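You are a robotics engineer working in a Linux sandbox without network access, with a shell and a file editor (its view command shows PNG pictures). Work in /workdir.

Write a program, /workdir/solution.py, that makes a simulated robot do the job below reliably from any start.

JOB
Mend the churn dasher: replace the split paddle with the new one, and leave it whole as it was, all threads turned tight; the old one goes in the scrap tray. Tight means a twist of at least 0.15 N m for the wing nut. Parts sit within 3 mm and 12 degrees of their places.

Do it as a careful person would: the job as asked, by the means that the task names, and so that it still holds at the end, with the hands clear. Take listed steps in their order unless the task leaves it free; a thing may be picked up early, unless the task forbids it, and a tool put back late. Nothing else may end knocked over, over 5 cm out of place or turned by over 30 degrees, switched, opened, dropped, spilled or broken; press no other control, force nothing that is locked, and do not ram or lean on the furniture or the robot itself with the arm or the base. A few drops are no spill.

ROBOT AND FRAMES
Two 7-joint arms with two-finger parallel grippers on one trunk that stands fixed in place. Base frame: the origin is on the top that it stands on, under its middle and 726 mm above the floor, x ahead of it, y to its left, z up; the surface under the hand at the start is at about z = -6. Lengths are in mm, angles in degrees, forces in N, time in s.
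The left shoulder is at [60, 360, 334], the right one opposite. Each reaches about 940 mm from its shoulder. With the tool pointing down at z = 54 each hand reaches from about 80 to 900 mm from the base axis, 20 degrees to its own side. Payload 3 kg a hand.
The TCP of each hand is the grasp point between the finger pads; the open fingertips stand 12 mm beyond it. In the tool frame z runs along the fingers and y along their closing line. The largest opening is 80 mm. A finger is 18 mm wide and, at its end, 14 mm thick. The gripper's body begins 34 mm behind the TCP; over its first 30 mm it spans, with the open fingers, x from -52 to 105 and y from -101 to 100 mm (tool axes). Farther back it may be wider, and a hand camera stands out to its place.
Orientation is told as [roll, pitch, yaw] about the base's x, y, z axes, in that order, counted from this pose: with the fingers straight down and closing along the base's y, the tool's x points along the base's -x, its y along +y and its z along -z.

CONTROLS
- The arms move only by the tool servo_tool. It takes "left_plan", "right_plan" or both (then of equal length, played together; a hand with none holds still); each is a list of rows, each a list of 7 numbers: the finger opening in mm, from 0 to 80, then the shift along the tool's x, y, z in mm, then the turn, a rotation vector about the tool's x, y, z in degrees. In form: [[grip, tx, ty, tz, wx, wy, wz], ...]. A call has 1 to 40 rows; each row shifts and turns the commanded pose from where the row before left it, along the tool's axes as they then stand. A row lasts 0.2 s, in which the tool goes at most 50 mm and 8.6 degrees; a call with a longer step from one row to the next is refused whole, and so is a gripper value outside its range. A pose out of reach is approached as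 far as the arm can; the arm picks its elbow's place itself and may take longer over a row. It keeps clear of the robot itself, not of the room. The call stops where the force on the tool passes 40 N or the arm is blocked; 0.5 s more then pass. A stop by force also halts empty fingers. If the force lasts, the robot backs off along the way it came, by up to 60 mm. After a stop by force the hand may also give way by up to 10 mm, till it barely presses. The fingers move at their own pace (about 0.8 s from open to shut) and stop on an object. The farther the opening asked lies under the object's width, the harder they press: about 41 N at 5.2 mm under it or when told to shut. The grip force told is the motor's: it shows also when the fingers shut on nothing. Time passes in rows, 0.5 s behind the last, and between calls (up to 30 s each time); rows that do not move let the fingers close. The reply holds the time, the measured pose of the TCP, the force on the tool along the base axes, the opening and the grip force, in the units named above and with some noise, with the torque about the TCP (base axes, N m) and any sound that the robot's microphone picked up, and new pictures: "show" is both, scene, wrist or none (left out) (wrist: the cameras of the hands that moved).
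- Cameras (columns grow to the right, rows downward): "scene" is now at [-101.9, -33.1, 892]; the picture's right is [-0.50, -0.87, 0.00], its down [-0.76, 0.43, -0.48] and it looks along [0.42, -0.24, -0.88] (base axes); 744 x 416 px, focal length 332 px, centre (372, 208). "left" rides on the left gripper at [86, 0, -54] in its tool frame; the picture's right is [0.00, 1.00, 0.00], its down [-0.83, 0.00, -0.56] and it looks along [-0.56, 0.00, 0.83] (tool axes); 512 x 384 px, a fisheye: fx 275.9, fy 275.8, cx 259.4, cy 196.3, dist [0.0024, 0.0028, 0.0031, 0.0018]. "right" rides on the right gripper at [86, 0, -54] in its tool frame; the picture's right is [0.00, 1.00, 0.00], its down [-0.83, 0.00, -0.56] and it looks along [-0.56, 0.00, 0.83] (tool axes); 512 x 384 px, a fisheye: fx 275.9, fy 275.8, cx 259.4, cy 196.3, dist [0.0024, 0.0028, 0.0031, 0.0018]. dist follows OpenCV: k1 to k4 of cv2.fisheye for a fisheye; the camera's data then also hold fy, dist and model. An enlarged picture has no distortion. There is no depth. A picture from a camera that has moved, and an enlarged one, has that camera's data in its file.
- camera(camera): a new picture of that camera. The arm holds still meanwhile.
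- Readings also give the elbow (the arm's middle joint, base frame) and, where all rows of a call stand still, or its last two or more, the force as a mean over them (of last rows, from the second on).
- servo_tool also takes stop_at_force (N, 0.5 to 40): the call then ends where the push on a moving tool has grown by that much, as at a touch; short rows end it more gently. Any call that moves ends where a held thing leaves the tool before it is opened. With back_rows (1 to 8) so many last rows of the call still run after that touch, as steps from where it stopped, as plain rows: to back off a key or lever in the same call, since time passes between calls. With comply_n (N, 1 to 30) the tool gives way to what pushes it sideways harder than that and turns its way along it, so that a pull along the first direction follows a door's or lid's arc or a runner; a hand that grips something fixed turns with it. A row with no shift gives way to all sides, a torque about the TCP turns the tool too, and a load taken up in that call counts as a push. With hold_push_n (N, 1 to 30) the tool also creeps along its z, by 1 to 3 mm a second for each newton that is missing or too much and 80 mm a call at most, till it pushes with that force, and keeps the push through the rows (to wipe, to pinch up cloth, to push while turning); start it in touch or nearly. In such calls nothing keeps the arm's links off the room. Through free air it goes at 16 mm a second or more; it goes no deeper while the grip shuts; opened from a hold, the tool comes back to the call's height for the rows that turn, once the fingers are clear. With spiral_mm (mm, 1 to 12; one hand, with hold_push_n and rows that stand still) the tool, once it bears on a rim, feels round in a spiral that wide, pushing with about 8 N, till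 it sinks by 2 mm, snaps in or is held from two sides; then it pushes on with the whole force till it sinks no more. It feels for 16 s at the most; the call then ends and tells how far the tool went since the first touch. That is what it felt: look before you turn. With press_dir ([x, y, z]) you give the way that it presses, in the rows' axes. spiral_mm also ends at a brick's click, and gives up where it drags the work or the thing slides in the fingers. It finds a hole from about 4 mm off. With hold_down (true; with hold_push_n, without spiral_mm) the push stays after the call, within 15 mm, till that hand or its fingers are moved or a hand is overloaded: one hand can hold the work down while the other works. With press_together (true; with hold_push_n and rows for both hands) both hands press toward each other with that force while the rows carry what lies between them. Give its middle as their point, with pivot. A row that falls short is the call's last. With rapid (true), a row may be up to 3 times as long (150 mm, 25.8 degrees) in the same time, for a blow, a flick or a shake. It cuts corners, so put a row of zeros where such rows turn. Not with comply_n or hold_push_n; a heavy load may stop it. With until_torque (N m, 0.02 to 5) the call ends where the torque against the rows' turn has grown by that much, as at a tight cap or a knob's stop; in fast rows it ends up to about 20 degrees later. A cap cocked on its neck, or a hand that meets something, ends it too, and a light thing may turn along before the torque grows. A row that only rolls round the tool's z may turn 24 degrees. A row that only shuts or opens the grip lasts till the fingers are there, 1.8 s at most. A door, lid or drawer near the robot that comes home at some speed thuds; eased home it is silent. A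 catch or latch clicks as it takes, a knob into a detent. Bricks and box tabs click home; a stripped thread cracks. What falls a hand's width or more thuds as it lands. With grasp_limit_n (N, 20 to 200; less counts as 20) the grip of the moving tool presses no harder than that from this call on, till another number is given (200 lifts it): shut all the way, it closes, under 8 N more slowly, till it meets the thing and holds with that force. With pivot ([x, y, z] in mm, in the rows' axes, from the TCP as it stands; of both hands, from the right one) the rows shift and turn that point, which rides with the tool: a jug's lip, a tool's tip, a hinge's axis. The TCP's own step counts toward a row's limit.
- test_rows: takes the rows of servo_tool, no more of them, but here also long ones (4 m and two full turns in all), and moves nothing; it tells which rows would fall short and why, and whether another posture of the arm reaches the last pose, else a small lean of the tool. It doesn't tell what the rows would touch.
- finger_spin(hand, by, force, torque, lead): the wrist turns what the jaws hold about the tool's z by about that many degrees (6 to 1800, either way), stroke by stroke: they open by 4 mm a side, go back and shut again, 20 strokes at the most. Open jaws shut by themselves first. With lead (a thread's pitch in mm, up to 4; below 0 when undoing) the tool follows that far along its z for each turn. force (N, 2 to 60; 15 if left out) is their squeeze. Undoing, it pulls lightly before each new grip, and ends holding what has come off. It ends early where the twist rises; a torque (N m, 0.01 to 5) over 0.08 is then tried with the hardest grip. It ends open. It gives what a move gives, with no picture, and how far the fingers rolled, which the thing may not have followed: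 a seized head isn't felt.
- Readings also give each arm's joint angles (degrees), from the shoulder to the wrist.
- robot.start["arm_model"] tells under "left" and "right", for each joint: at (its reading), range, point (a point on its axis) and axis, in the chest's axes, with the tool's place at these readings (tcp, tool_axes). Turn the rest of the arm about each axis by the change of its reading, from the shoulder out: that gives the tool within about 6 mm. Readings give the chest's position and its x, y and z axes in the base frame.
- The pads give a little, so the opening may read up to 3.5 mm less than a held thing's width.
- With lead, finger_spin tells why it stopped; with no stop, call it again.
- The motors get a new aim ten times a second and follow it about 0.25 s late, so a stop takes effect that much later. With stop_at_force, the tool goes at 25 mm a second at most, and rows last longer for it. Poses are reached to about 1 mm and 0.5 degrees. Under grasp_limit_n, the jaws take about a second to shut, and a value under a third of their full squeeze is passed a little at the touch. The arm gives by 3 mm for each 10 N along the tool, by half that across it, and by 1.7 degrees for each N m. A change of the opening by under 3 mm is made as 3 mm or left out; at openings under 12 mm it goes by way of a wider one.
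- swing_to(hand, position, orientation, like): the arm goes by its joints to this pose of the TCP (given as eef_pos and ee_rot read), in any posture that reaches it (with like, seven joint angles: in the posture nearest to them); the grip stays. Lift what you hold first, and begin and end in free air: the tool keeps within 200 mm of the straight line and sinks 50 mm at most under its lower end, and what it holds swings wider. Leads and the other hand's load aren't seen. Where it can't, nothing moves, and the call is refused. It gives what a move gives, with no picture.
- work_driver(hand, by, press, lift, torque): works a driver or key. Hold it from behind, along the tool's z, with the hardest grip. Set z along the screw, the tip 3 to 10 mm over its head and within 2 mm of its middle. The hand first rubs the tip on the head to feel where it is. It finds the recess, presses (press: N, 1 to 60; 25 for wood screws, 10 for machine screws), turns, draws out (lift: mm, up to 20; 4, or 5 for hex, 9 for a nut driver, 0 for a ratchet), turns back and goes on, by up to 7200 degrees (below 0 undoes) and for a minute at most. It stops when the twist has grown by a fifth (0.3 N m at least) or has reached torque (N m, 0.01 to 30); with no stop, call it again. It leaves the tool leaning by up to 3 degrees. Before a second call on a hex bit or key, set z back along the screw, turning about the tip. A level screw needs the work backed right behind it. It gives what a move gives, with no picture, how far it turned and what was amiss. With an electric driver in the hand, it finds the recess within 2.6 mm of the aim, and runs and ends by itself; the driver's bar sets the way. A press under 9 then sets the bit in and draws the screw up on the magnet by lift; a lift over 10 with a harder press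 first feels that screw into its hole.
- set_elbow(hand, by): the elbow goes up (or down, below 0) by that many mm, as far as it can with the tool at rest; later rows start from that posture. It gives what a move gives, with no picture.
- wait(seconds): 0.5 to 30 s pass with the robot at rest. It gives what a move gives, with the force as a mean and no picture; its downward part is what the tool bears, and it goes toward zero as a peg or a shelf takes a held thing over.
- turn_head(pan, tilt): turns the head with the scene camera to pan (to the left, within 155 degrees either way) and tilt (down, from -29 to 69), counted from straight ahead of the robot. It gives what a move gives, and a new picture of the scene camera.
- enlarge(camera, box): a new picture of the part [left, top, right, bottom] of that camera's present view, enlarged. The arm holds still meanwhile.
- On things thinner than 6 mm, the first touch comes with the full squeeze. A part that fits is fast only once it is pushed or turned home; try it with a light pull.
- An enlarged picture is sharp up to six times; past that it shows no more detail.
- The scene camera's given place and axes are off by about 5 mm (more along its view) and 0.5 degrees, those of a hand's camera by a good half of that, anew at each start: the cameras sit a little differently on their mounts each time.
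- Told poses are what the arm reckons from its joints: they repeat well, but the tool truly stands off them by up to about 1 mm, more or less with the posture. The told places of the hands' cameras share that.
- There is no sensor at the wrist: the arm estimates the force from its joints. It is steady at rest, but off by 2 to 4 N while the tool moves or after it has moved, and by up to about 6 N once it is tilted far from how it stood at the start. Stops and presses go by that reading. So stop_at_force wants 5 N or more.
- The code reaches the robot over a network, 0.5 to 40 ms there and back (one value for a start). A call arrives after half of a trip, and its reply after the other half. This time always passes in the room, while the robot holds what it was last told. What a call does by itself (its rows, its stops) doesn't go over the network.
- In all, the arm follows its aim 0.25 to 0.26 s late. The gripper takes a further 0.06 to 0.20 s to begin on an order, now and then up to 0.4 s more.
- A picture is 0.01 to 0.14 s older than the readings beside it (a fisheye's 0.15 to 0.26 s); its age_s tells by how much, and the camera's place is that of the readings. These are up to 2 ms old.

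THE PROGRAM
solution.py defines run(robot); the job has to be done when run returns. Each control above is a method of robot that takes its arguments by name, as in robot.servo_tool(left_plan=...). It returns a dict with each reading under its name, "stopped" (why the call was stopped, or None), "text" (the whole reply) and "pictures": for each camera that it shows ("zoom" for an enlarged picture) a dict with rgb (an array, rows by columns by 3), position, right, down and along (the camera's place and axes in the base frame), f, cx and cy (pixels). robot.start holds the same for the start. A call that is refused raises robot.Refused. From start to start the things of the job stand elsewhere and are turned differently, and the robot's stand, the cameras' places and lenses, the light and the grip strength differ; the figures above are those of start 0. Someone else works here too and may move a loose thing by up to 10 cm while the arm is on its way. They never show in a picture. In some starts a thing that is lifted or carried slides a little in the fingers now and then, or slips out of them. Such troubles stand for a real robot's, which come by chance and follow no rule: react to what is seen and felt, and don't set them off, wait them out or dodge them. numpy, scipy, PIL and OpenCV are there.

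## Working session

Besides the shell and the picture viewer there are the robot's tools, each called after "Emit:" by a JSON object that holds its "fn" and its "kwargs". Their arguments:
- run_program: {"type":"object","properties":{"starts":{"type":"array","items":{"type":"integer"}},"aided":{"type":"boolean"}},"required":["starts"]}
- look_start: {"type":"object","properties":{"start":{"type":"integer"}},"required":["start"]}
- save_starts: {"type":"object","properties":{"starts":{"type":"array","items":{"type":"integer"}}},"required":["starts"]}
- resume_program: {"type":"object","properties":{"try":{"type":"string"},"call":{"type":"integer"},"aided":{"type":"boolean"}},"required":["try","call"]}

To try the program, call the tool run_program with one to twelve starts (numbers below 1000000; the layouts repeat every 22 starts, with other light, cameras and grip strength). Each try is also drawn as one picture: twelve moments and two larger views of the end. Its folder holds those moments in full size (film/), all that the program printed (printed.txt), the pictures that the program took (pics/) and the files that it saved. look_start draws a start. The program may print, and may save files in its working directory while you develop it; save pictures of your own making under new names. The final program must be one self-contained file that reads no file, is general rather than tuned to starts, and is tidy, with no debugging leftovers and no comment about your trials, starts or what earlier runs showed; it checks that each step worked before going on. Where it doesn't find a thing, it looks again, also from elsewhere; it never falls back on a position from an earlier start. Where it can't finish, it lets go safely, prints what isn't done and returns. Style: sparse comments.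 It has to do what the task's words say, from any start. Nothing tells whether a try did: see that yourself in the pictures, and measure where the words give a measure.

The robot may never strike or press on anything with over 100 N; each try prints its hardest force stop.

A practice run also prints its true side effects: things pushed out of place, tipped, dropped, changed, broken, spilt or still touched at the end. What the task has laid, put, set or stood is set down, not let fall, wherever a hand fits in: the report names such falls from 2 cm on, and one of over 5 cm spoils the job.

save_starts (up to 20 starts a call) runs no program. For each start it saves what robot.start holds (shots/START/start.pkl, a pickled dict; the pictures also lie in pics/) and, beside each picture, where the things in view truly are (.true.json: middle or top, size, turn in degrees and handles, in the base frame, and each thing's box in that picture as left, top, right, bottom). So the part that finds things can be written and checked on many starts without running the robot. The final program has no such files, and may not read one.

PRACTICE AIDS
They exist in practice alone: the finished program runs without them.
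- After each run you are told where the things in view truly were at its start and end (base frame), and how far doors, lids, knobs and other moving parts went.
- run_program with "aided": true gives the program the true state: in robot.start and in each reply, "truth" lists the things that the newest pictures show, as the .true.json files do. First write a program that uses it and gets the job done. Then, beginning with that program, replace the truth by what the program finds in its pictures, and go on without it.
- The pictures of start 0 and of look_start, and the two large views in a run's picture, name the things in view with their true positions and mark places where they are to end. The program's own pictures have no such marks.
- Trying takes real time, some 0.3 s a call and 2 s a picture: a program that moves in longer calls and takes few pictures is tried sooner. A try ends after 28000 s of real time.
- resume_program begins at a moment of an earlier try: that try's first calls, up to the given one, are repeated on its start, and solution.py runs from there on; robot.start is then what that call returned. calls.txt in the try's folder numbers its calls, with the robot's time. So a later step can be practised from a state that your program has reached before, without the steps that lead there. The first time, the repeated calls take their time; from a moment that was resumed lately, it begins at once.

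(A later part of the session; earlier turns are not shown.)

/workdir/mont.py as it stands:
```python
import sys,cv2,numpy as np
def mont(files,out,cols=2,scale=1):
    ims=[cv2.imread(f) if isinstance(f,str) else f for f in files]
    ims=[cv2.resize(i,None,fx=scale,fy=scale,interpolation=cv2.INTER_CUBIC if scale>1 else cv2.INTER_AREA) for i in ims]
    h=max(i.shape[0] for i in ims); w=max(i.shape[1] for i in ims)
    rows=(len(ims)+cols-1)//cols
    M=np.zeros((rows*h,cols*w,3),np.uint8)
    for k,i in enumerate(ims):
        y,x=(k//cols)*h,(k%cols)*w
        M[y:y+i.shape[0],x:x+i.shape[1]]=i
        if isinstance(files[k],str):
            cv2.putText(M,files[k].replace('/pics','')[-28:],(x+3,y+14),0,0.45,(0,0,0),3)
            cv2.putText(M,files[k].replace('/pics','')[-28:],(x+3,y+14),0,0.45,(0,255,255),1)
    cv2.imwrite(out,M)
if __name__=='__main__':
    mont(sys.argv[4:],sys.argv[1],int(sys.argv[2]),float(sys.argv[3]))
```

View /workdir/v/a.png

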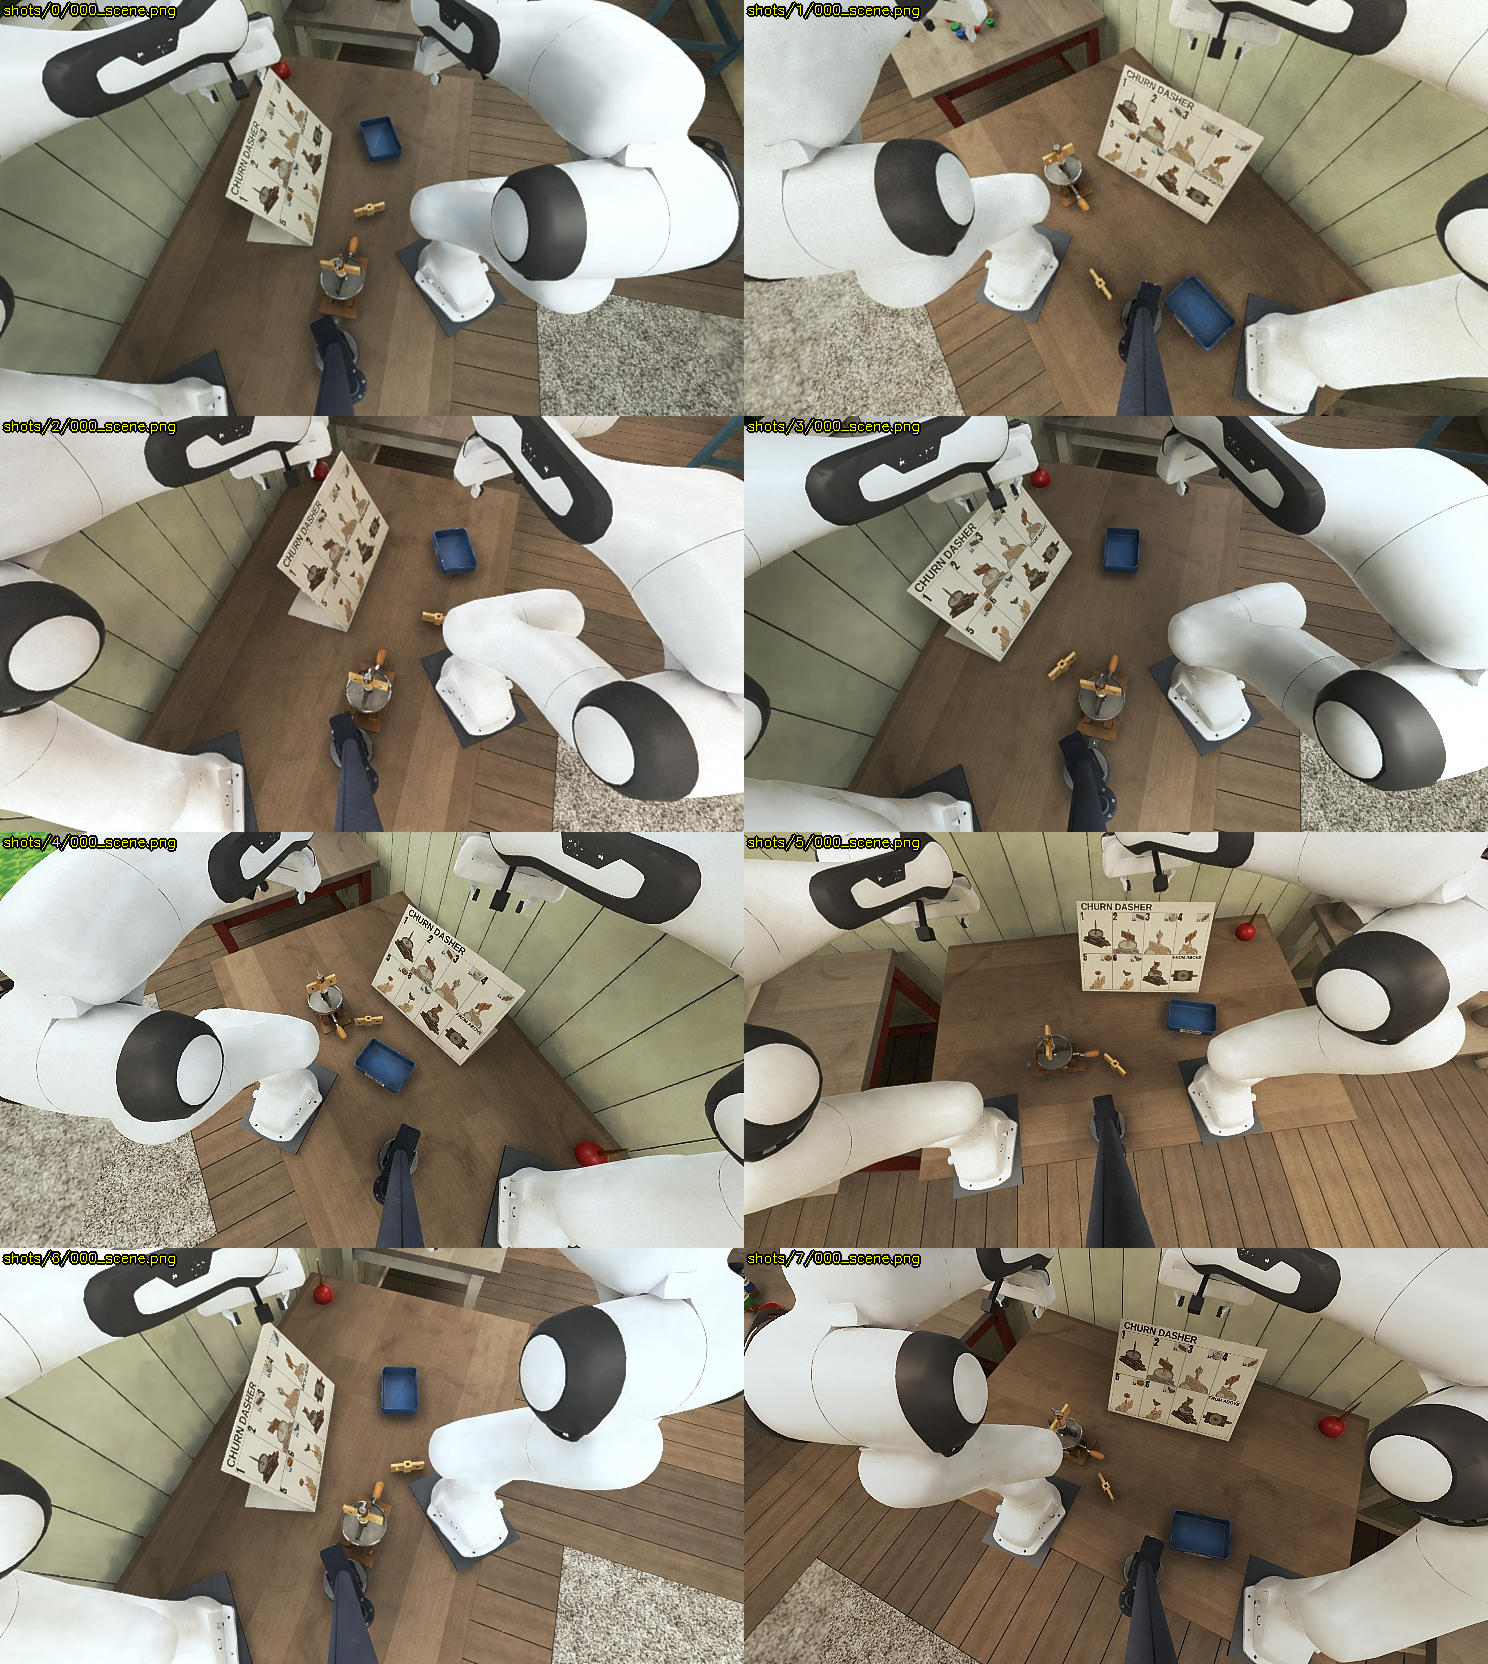

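View /workdir/v/b.png

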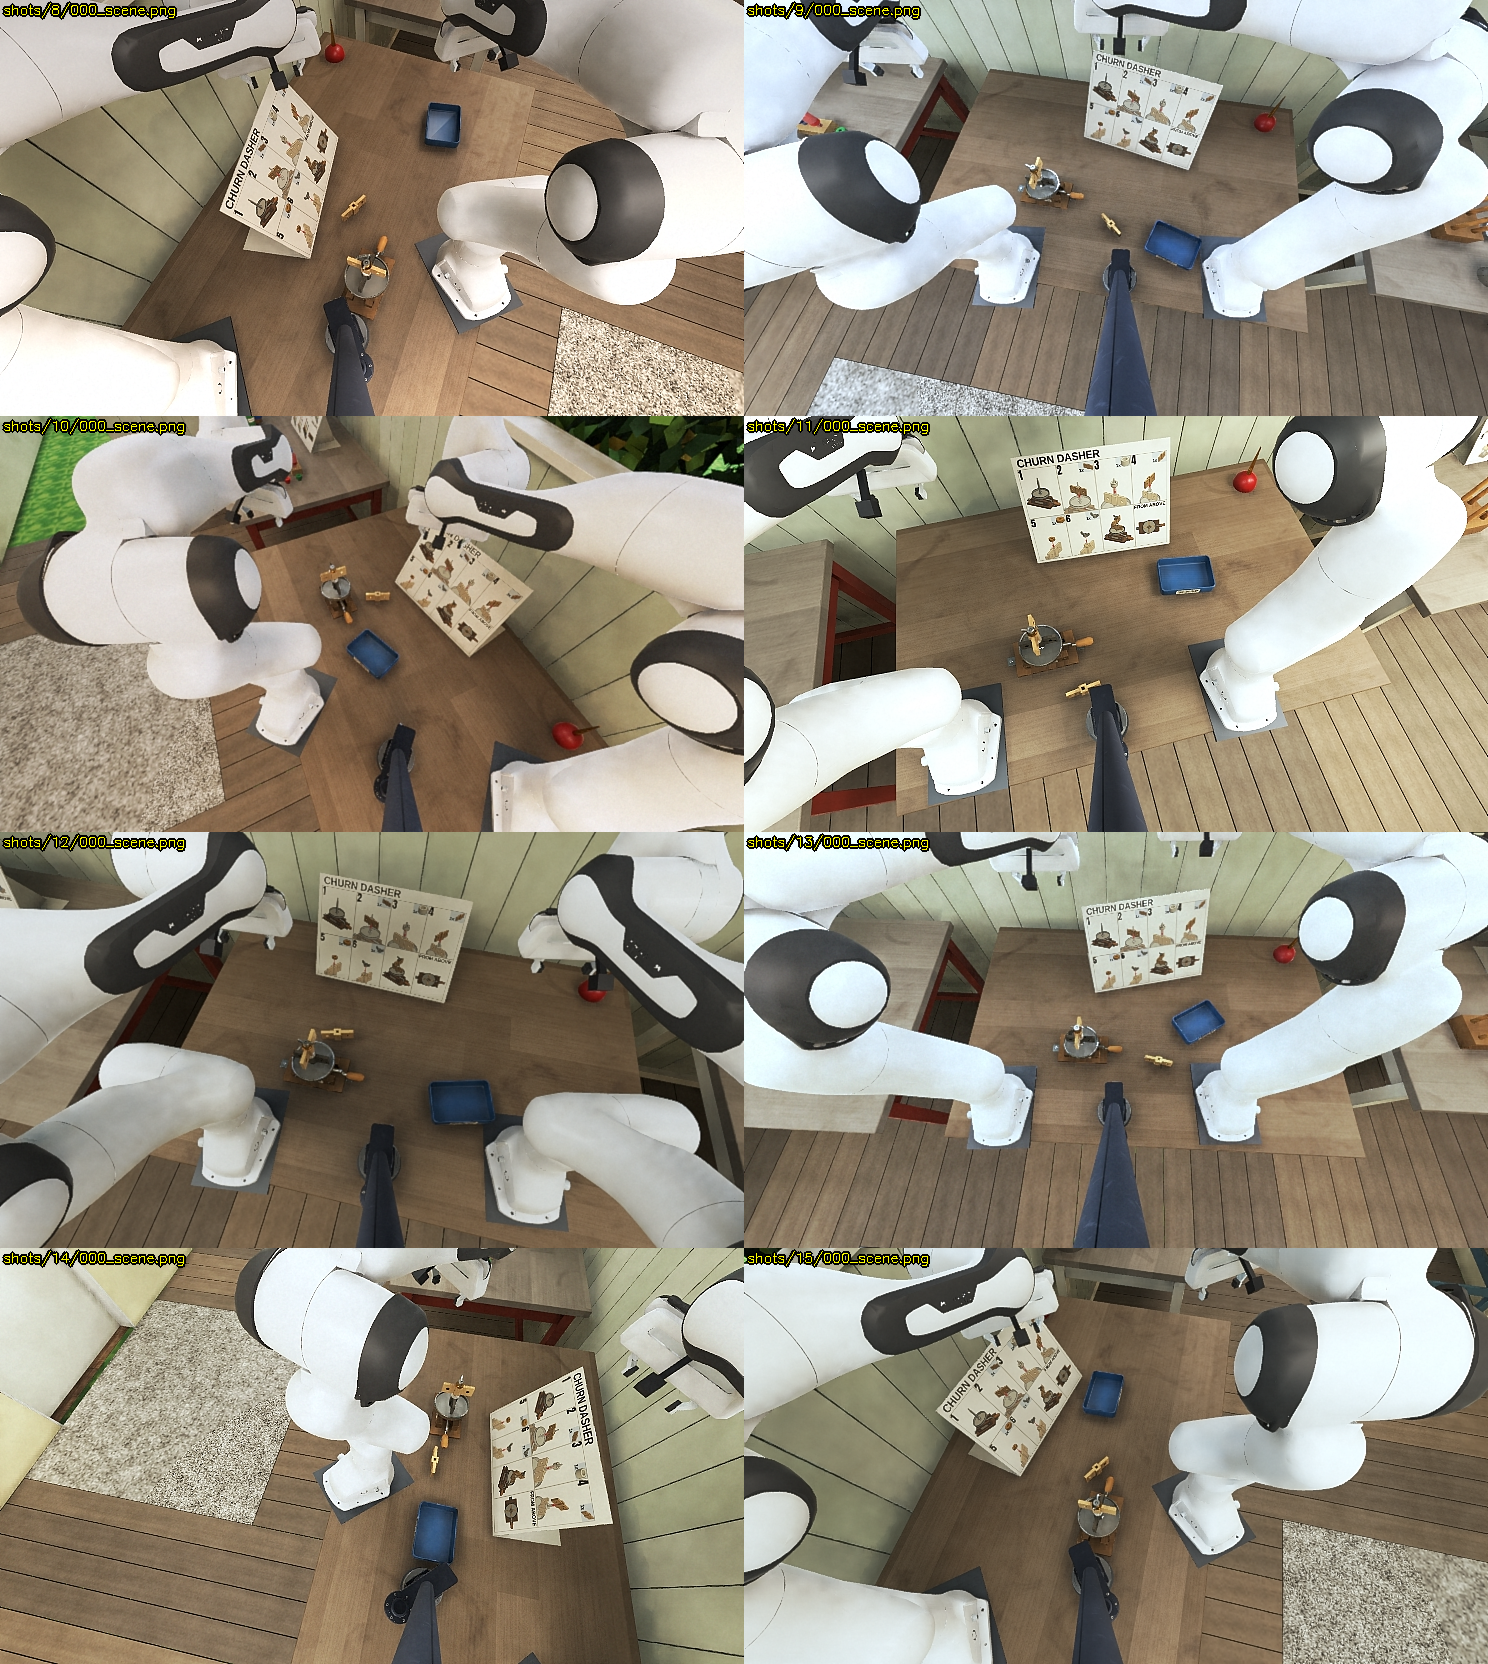

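View /workdir/v/c.png

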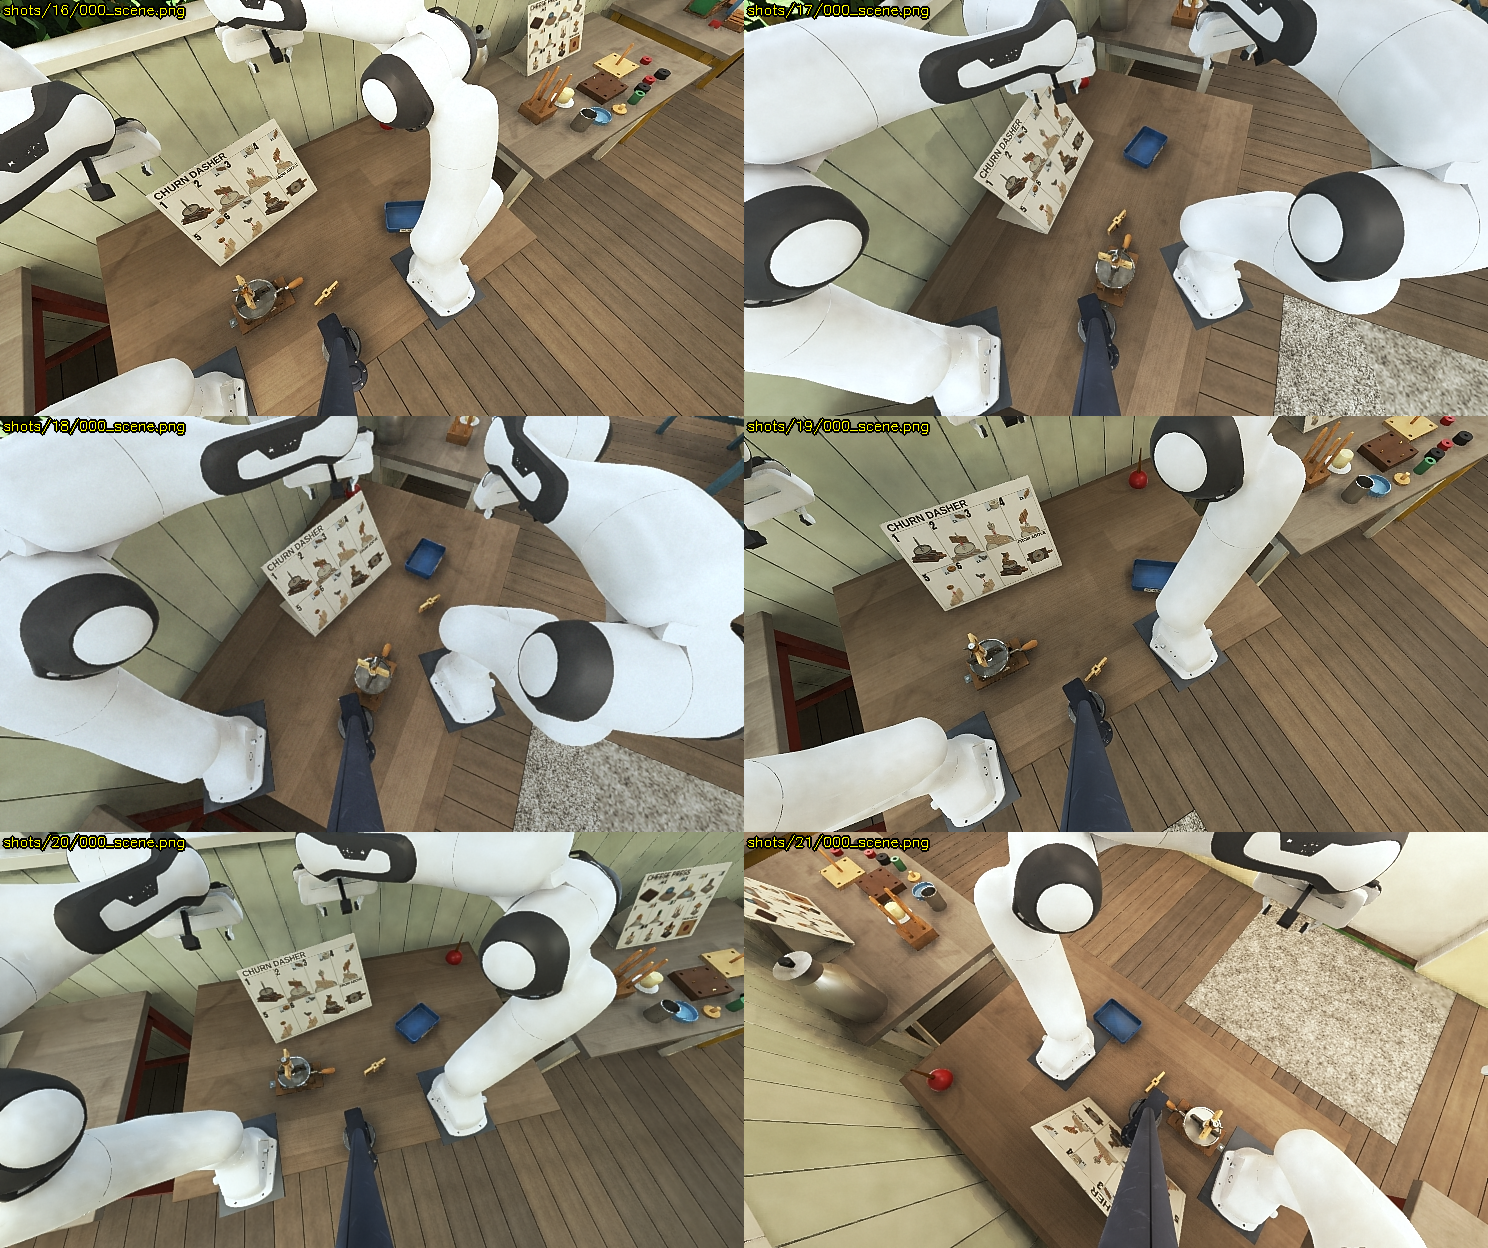

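```bash
cd /workdir; cat > solution.py <<'E'
import numpy as np
def proj(c,p):
    d=np.array(p,float)-c['position']
    z=d@c['along']
    return c['cx']+c['f']*(d@c['right'])/z, c['cy']+c['f']*(d@c['down'])/z
def run(robot):
    s=robot.start
    print([k for k in dir(robot) if not k.startswith('_')])
    print(s['truth'])
    c=s['pictures']['scene']
    for t in s['truth']:
        n=t['name']
        if n=='leaflet':
            u,v=proj(c,t['centre'])
            r=robot.enlarge(camera='scene',box=[int(u-90),int(v-70),int(u+90),int(v+70)])
            print(r['text']); print({k:(v if k!='rgb' else v.shape) for k,v in r['pictures']['zoom'].items()})
        if n=='split paddle':
            u,v=proj(c,t['centre'])
            r=robot.enlarge(camera='scene',box=[int(u-60),int(v-50),int(u+70),int(v+60)])
            print({k:(v if k!='rgb' else v.shape) for k,v in r['pictures']['zoom'].items()})
            S=np.array(t['centre'])
    r=robot.swing_to(hand='left',position=[S[0]+30,S[1],260],orientation=[0,0,0])
    print(r['text'])
    r=robot.camera(camera='left')
    r=robot.enlarge(camera='left',box=[160,80,360,230])
    print({k:(v if k!='rgb' else v.shape) for k,v in r['pictures']['zoom'].items()})
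    r=robot.swing_to(hand='left',position=[S[0]-40,S[1]+40,230],orientation=[0,0,-45])
    print(r['text'])
    r=robot.camera(camera='left')
    r=robot.enlarge(camera='left',box=[130,140,390,335])
    print({k:(v if k!='rgb' else v.shape) for k,v in r['pictures']['zoom'].items()})
    print(r['truth'])
E
```

```text
(no output)
```

Emit:
{"fn": "run_program", "kwargs": {"starts": [11], "aided": true}}

```text
start 11: the program crashed; ended at 2 s after 6 calls; force stops 0; side effects: none; picture: runs/003_start11/film.png
truly, at the start (base frame, mm): paddle middle [91.0, 45.0, 14.0], turned -80.0 degrees; spacer middle [216.0, 132.0, 118.0], turned -88.0 degrees; paddle middle [216.0, 132.0, 143.0], turned 2.0 degrees; brass collar middle [216.0, 132.0, 165.0], turned -88.0 degrees; wing nut middle [216.0, 132.0, 179.0], turned -88.0 degrees; split paddle middle [216.0, 132.0, 94.0], turned -88.0 degrees; dash scrap top [369.0, -310.0, 0.0], turned -97.0 degrees; leaflet middle [602.0, -92.0, 128.0], turned -92.0 degrees
truly, at the end (base frame, mm): paddle middle [91.0, 45.0, 14.0], turned -80.0 degrees; spacer middle [216.0, 132.0, 118.0], turned -88.0 degrees; paddle middle [216.0, 132.0, 143.0], turned 2.0 degrees; brass collar middle [216.0, 132.0, 165.0], turned -88.0 degrees; wing nut middle [216.0, 132.0, 179.0], turned -88.0 degrees; split paddle middle [216.0, 132.0, 94.0], turned -88.0 degrees; dash scrap top [369.0, -310.0, 0.0], turned -97.0 degrees; leaflet middle [602.0, -92.0, 128.0], turned -92.0 degrees
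 {'name': 'split paddle', 'centre': [216.0, 132.0, 94.0], 'size': [92.0, 20.0, 36.0], 'yaw': -88.0, 'tilt': 0, 'foot_top_z': [76.0, 112.0]}, {'name': 'dash scrap', 'top': [369.0, -310.0, 0.0], 'size': [154.0, 104.0], 'yaw': -97.0}, {'name': 'leaflet', 'centre': [602.0, -92.0, 128.0], 'size': [420.0, 193.0, 265.0], 'yaw': -92.0, 'tilt': 0, 'foot_top_z': [-4.0, 261.0]}]
{'position': array([-102.5,  -11.6,  884.9]), 'right': array([-0.1982, -0.9802,  0.    ]), 'down': array([-0.9067,  0.1833, -0.3798]), 'along': array([ 0.3723, -0.0753, -0.9251]), 'f': 1259.6, 'cx': 659.4, 'cy': 132.4, 'age_s': 0.022, 'rgb': (416, 744, 3)}
2.97 times; it has an f, cx and cy of its own
{'position': array([-102.5,  -11.6,  884.9]), 'right': array([-0.1982, -0.9802,  0.    ]), 'down': array([-0.9067,  0.1833, -0.3798]), 'along': array([ 0.3723, -0.0753, -0.9251]), 'f': 989.7, 'cx': 434.4, 'cy': 582.4, 'age_s': 0.029, 'rgb': (416, 744, 3)}
t: 2.2
left_eef_pos: [245.8, 131.6, 259.8]
left_ee_rot: [0.2, -0.1, 0.1]
left_force: [0.6, -0.6, 1.1]
left_moment: [-0.27, 0.17, -0.05]
left_grip_width: 80.0
left_grasp_force: 0.0
left_joint angles: [-0.9, -65.0, 52.8, 164.2, 48.2, 75.0, 12.2]
left_elbow: [-204.0, 289.9, 512.8]
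right_eef_pos: [609.9, -183.5, 388.0]
right_ee_rot: [0.0, 0.0, 0.0]
right_force: [0.0, 0.0, 0.0]
right_moment: [-0.01, -0.01, 0.0]
right_grip_width: 80.0
right_grasp_force: 0.0
right_joint angles: [12.6, 3.2, 5.4, 106.2, -0.3, 70.6, 18.0]
right_elbow: [156.1, -331.1, 645.0]
chest position: [0.1, 0.1, 334.1]
chest axes: [[1.0, 0.0001, 0.0], [-0.0001, 1.0, 0.0], [0.0, 0.0, 1.0]]
head pan, tilt: [-11.4, 67.7]
{'position': array([159.4, 131.6, 313.8]), 'right': array([-4.0e-04,  1.0e+00,  1.6e-03]), 'down': array([ 8.265e-01, -6.000e-04,  5.630e-01]), 'along': array([ 0.563 ,  0.0015, -0.8265]), 'f': 633.0, 'cx': 254.2, 'cy': 364.1, 'age_s': 0.178, 'rgb': (512, 512, 3)}
Traceback (most recent call last):
  File "solution.py", line 27, in run
    r=robot.swing_to(hand='left',position=[S[0]-40,S[1]+40,230],orientation=[0,0,-45])
Refused: it found no way there; nothing moved
```

```bash
cd /workdir; ls -R runs/003_start11 | head -50; cat runs/003_start11/calls.txt; head -c 600 runs/003_start11/printed.txt; python3 mont.py v/a.png 2 1.2 $(ls runs/003_start11/pics/*.png | grep -v /000_)
```

```text
runs/003_start11:
calls.txt
film
film.png
pics
printed.txt
solution.py

runs/003_start11/film:
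00_0s.png
01_0s.png
02_0s.png
03_0s.png
04_0s.png
05_0s.png
06_2s.png
07_2s.png
08_2s.png
09_2s.png
10_2s.png
11_2s.png

runs/003_start11/pics:
000_left.json
000_left.png
000_right.json
000_right.png
000_scene.json
000_scene.png
001_zoom.json
001_zoom.png
002_zoom.json
002_zoom.png
004_left.json
004_left.png
005_zoom.json
005_zoom.png
1 0.0 s enlarge
2 0.1 s enlarge
3 2.2 s swing_to
4 2.2 s camera
5 2.2 s enlarge
['Refused', 'start']
[{'name': 'paddle', 'centre': [91.0, 45.0, 14.0], 'size': [92.0, 20.0, 36.0], 'yaw': -80.0, 'tilt': 0, 'foot_top_z': [-4.0, 32.0]}, {'name': 'spacer', 'centre': [216.0, 132.0, 118.0], 'size': [24.0, 24.0, 14.0], 'yaw': -88.0, 'tilt': 0, 'foot_top_z': [111.0, 125.0]}, {'name': 'paddle', 'centre': [216.0, 132.0, 143.0], 'size': [92.0, 20.0, 36.0], 'yaw': 2.0, 'tilt': 0, 'foot_top_z': [125.0, 161.0]}, {'name': 'brass collar', 'centre': [216.0, 132.0, 165.0], 'size': [24.0, 24.0, 8.0], 'yaw': -88.0, 'tilt': 0, 'foot_top_z': [161.0, 169.0]}, {'name': 'wing nut', 'centre': [216.
```

View /workdir/v/a.png

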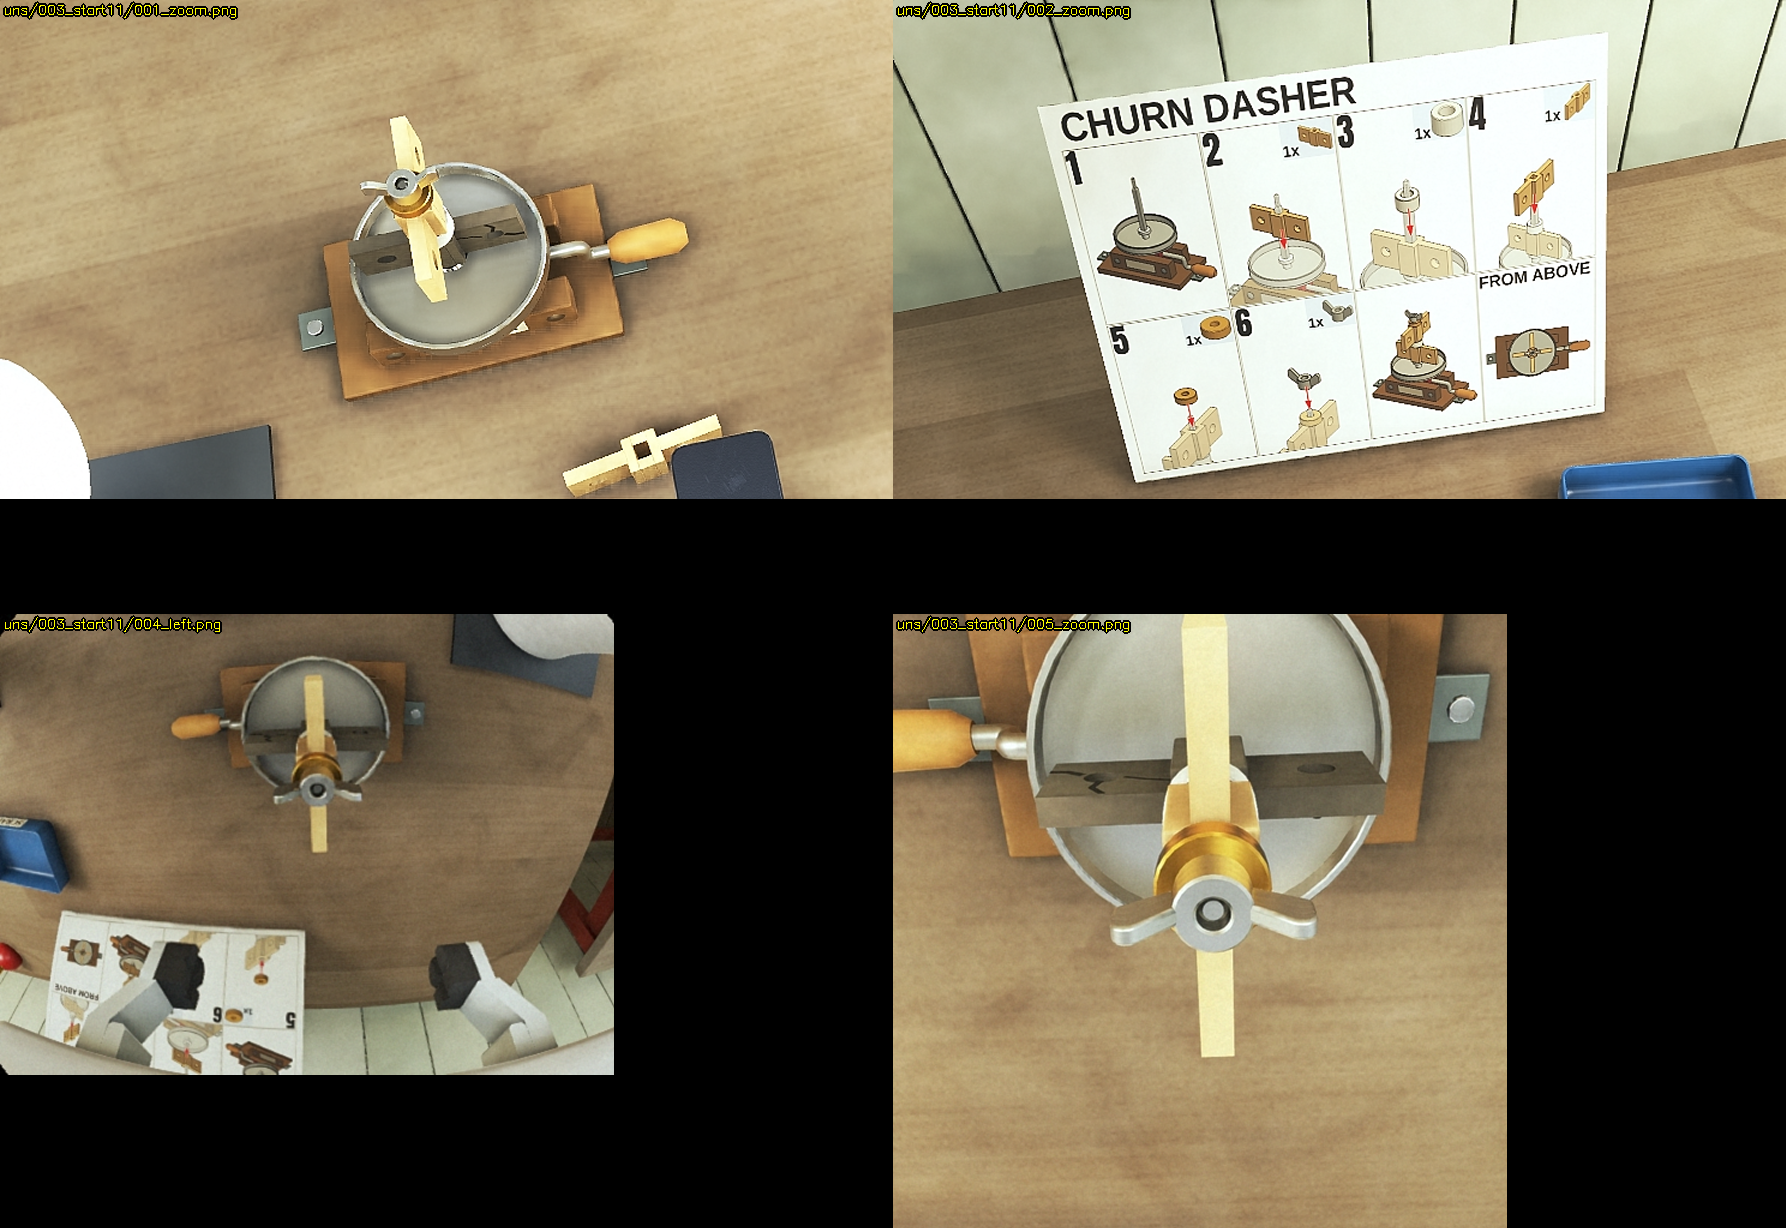

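```bash
cd /workdir; mkdir -p dev; cat > dev/kin.py <<'E'
import numpy as np, cv2, time
from scipy.spatial.transform import Rotation as Rot
DOWN = np.diag([-1.0, 1.0, -1.0])
def rot(axis, deg):
    return Rot.from_rotvec(np.radians(deg) * np.asarray(axis, float)).as_matrix()
def rpy2R(r): return Rot.from_euler('xyz', r, degrees=True).as_matrix() @ DOWN
def R2rpy(R): return Rot.from_matrix(R @ DOWN).as_euler('xyz', degrees=True)
def aim(yaw, tilt):
    # fingers lean toward heading yaw; camera on top for tilt>0
    return rot([0,0,1], yaw+180) @ rot([0,1,0], tilt) @ DOWN
class Arm:
    def __init__(s, start, hand):
        m = start['arm_model'][hand]
        C = np.array(start['chest axes']).T; c = np.array(start['chest position'])
        s.at = np.array(m['at']); s.lo, s.hi = np.array(m['range']).T
        s.pt = np.array(m['point']) @ C.T + c
        ax = np.array(m['axis']) @ C.T; s.ax = ax/np.linalg.norm(ax,axis=1)[:,None]
        s.tcp = C @ m['tcp'] + c; s.R = C @ np.array(m['tool_axes']).T
    def fk(s, q):
        Rs = Rot.from_rotvec(np.radians(np.asarray(q)-s.at)[:,None]*s.ax).as_matrix()
        R = np.eye(3); t = np.zeros(3); P=[];A=[]
        for i in range(7):
            P.append(R@s.pt[i]+t); A.append(R@s.ax[i])
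            t = t + R@(s.pt[i]-Rs[i]@s.pt[i]); R = R@Rs[i]
        return R@s.tcp+t, R@s.R, np.array(P), np.array(A)
    def ik(s, p, R, q, it=60):
        q=np.array(q,float)
        for _ in range(it):
            t,Rt,P,A = s.fk(q)
            e = np.r_[(p-t)/300, Rot.from_matrix(R@Rt.T).as_rotvec()]
            if np.abs(e).max()<1e-3: return q
            J = np.c_[np.cross(A,t-P)/300, A].T
            d = J.T@np.linalg.solve(J@J.T+1e-3*np.eye(6), e)
            d*=min(1,0.5/np.abs(d).max())
            q=np.clip(q+np.degrees(d), s.lo+2, s.hi-2)
        return None
def swing(robot,h,p,R,like=None):
    kw={} if like is None else dict(like=[float(v) for v in like])
    try:
        r=robot.swing_to(hand=h,position=[float(v) for v in p],orientation=[float(v) for v in R2rpy(R)],**kw)
        print('swing',h,np.round(p),'->',r[h+'_eef_pos'],r[h+'_ee_rot'],r[h+'_joint angles'],r['stopped'],r['t'])
        return r
    except robot.Refused as e:
        print('refused',h,np.round(p),e)
def proj(c,p):
    d=np.array(p,float)-c['position']
    x,y,z=d@c['right'],d@c['down'],d@c['along']
    if c.get('model')=='fisheye':
        r=np.hypot(x,y)+1e-9; th=np.arctan2(r,z); k=c['dist']
        td=th*(1+k[0]*th**2+k[1]*th**4+k[2]*th**6+k[3]*th**8)
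        return np.stack([c['cx']+c['f']*td*x/r, c['cy']+c['fy']*td*y/r],-1)
    return np.stack([c['cx']+c['f']*x/z, c['cy']+c['f']*y/z],-1)
def box(c,p,hw,hh=None):
    u,v=proj(c,p); hh=hh or hw
    return [int(u-hw),int(v-hh),int(u+hw),int(v+hh)]
E
cat > dev/e1.py <<'E'
def run(robot):
    s=robot.start
    T={t['name']:t for t in s['truth']}
    S=np.array(T['spacer']['centre'])
    c=s['pictures']['scene']
    for b in ([275,45,425,105],[280,90,430,150]):
        robot.enlarge(camera='scene',box=b)
    r=swing(robot,'right',S+[0,-70,10],aim(90,80))
    if r:
        c=robot.camera(camera='right')['pictures']['right']
        r=robot.enlarge(camera='right',box=box(c,S+[0,0,25],110)); print(r['text'])
    r=swing(robot,'right',S+[0,-90,-20+20],aim(90,100))
    r=robot.test_rows(right_plan=[[80,0,0,-200,0,0,0],[80,0,0,0,0,0,170],[80,0,0,0,0,0,170]])
    print({k:v for k,v in r.items() if k!='truth'})
    r=robot.test_rows(right_plan=[[80,0,0,-20,0,0,0]])
    print({k:v for k,v in r.items() if k!='truth'})
    swing(robot,'left',[350,130,400],aim(180,0))
    swing(robot,'right',[330,-120,440],aim(90,124))
    c=robot.camera(camera='right')['pictures']['right']
    robot.enlarge(camera='right',box=box(c,[330,130,470],120))
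    swing(robot,'left',[350,130,400],aim(90,0))
    c=robot.camera(camera='right')['pictures']['right']
    robot.enlarge(camera='right',box=box(c,[350,130,470],120))
    swing(robot,'right',[400,-250,450],aim(180,0))
    swing(robot,'left',[400,0,380],aim(180,60))
    robot.camera(camera='left')
    swing(robot,'left',[400,300,450],aim(180,0))
    swing(robot,'right',[250,-200,420],aim(150,70))
    robot.camera(camera='right')
E
cat dev/kin.py dev/e1.py > solution.py
```

```text
(no output)
```

Emit:
{"fn": "run_program", "kwargs": {"starts": [11], "aided": true}}

```text
start 11: the program ran to its end; ended at 23 s after 21 calls; force stops 0; side effects: none; picture: runs/004_start11/film.png
truly, at the start (base frame, mm): paddle middle [91.0, 45.0, 14.0], turned -80.0 degrees; spacer middle [216.0, 132.0, 118.0], turned -88.0 degrees; paddle middle [216.0, 132.0, 143.0], turned 2.0 degrees; brass collar middle [216.0, 132.0, 165.0], turned -88.0 degrees; wing nut middle [216.0, 132.0, 179.0], turned -88.0 degrees; split paddle middle [216.0, 132.0, 94.0], turned -88.0 degrees; dash scrap top [369.0, -310.0, 0.0], turned -97.0 degrees; leaflet middle [602.0, -92.0, 128.0], turned -92.0 degrees
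truly, at the end (base frame, mm): paddle middle [91.0, 45.0, 14.0], turned -80.0 degrees; spacer middle [216.0, 132.0, 118.0], turned -88.0 degrees; paddle middle [216.0, 132.0, 143.0], turned 2.0 degrees; brass collar middle [216.0, 132.0, 165.0], turned -88.0 degrees; wing nut middle [216.0, 132.0, 179.0], turned -88.0 degrees; split paddle middle [216.0, 132.0, 94.0], turned -88.0 degrees; dash scrap top [369.0, -310.0, 0.0], turned -97.0 degrees; scrap tray middle [369.0, -310.0, 13.0], turned -97.0 degrees
swing right [216.  62. 128.] -> [216.3, 62.0, 127.5] [-0.6, 80.2, -90.6] [-22.0, 45.1, 65.1, 155.3, 136.5, 48.0, -27.1] None 4.0
1.97 times; it has an f, cx and cy of its own
swing right [216.  42. 118.] -> [215.7, 42.4, 118.1] [179.3, 80.0, 89.4] [-21.4, 58.0, 49.2, 154.2, 111.2, 66.5, -29.4] None 5.4
{'stopped': None, 'text': "right hand would fall short: row 1, 2, 3 (row 1: the arm would meet the robot's body; short by 4.0 mm and 0.0 degrees; no clear posture reaches the last pose from here; it does with the tool turned by [-5.0, -2.0, 14.0] degrees about the base axes)", 'right hand would fall short': "row 1, 2, 3 (row 1: the arm would meet the robot's body; short by 4.0 mm and 0.0 degrees; no clear posture reaches the last pose from here; it does with the tool turned by [-5.0, -2.0, 14.0] degrees about the base axes)", 'pictures': {}}
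{'stopped': None, 'text': 'every row is in reach', 'every row is in reach': '', 'pictures': {}}
swing left [350 130 400] -> [349.7, 129.8, 400.4] [0.3, -0.1, 0.0] [7.5, -38.3, 25.4, 140.8, 15.6, 75.2, 23.8] None 7.0
swing right [ 330 -120  440] -> [330.4, -120.1, 440.0] [179.9, 55.9, 90.0] [-102.2, 67.1, 109.6, 169.2, 90.8, 57.5, 26.1] None 10.0
swing left [350 130 400] -> [350.2, 130.1, 400.0] [0.0, 0.0, -90.2] [47.8, -34.5, -7.8, 141.3, -4.6, 73.0, -47.5] None 12.4
swing right [ 400 -250  450] -> [399.7, -250.1, 450.2] [0.0, 0.0, -0.2] [-92.2, 60.7, 136.4, 132.6, -37.4, 97.7, 57.2] None 16.2
swing left [400   0 380] -> [399.6, 0.0, 380.5] [0.3, 60.0, 0.0] [46.1, 20.8, -16.2, 89.9, 35.6, 123.1, 32.6] None 18.8
swing left [400 300 450] -> [399.7, 300.3, 449.8] [0.1, -0.1, 0.1] [10.7, -39.1, -0.5, 137.6, -0.4, 81.4, 10.5] None 21.3
swing right [ 250 -200  420] -> [249.8, -199.7, 420.1] [0.0, 70.1, -30.0] [-98.4, 67.9, 118.4, 148.8, 14.7, 93.5, 83.0] None 23.2
```

```bash
cd /workdir; R=runs/004_start11; ls $R/pics/*.png; python3 mont.py v/a.png 2 1 $R/pics/00[12]_zoom.png;  python3 mont.py v/b.png 3 1.1 $(ls $R/pics/*.png | grep -v '/00[012]_')
```

```text
runs/004_start11/pics/000_left.png
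runs/004_start11/pics/000_right.png
runs/004_start11/pics/000_scene.png
runs/004_start11/pics/001_zoom.png
runs/004_start11/pics/002_zoom.png
runs/004_start11/pics/004_right.png
runs/004_start11/pics/005_zoom.png
runs/004_start11/pics/012_right.png
runs/004_start11/pics/013_zoom.png
runs/004_start11/pics/016_right.png
runs/004_start11/pics/017_zoom.png
runs/004_start11/pics/021_left.png
runs/004_start11/pics/024_right.png
```

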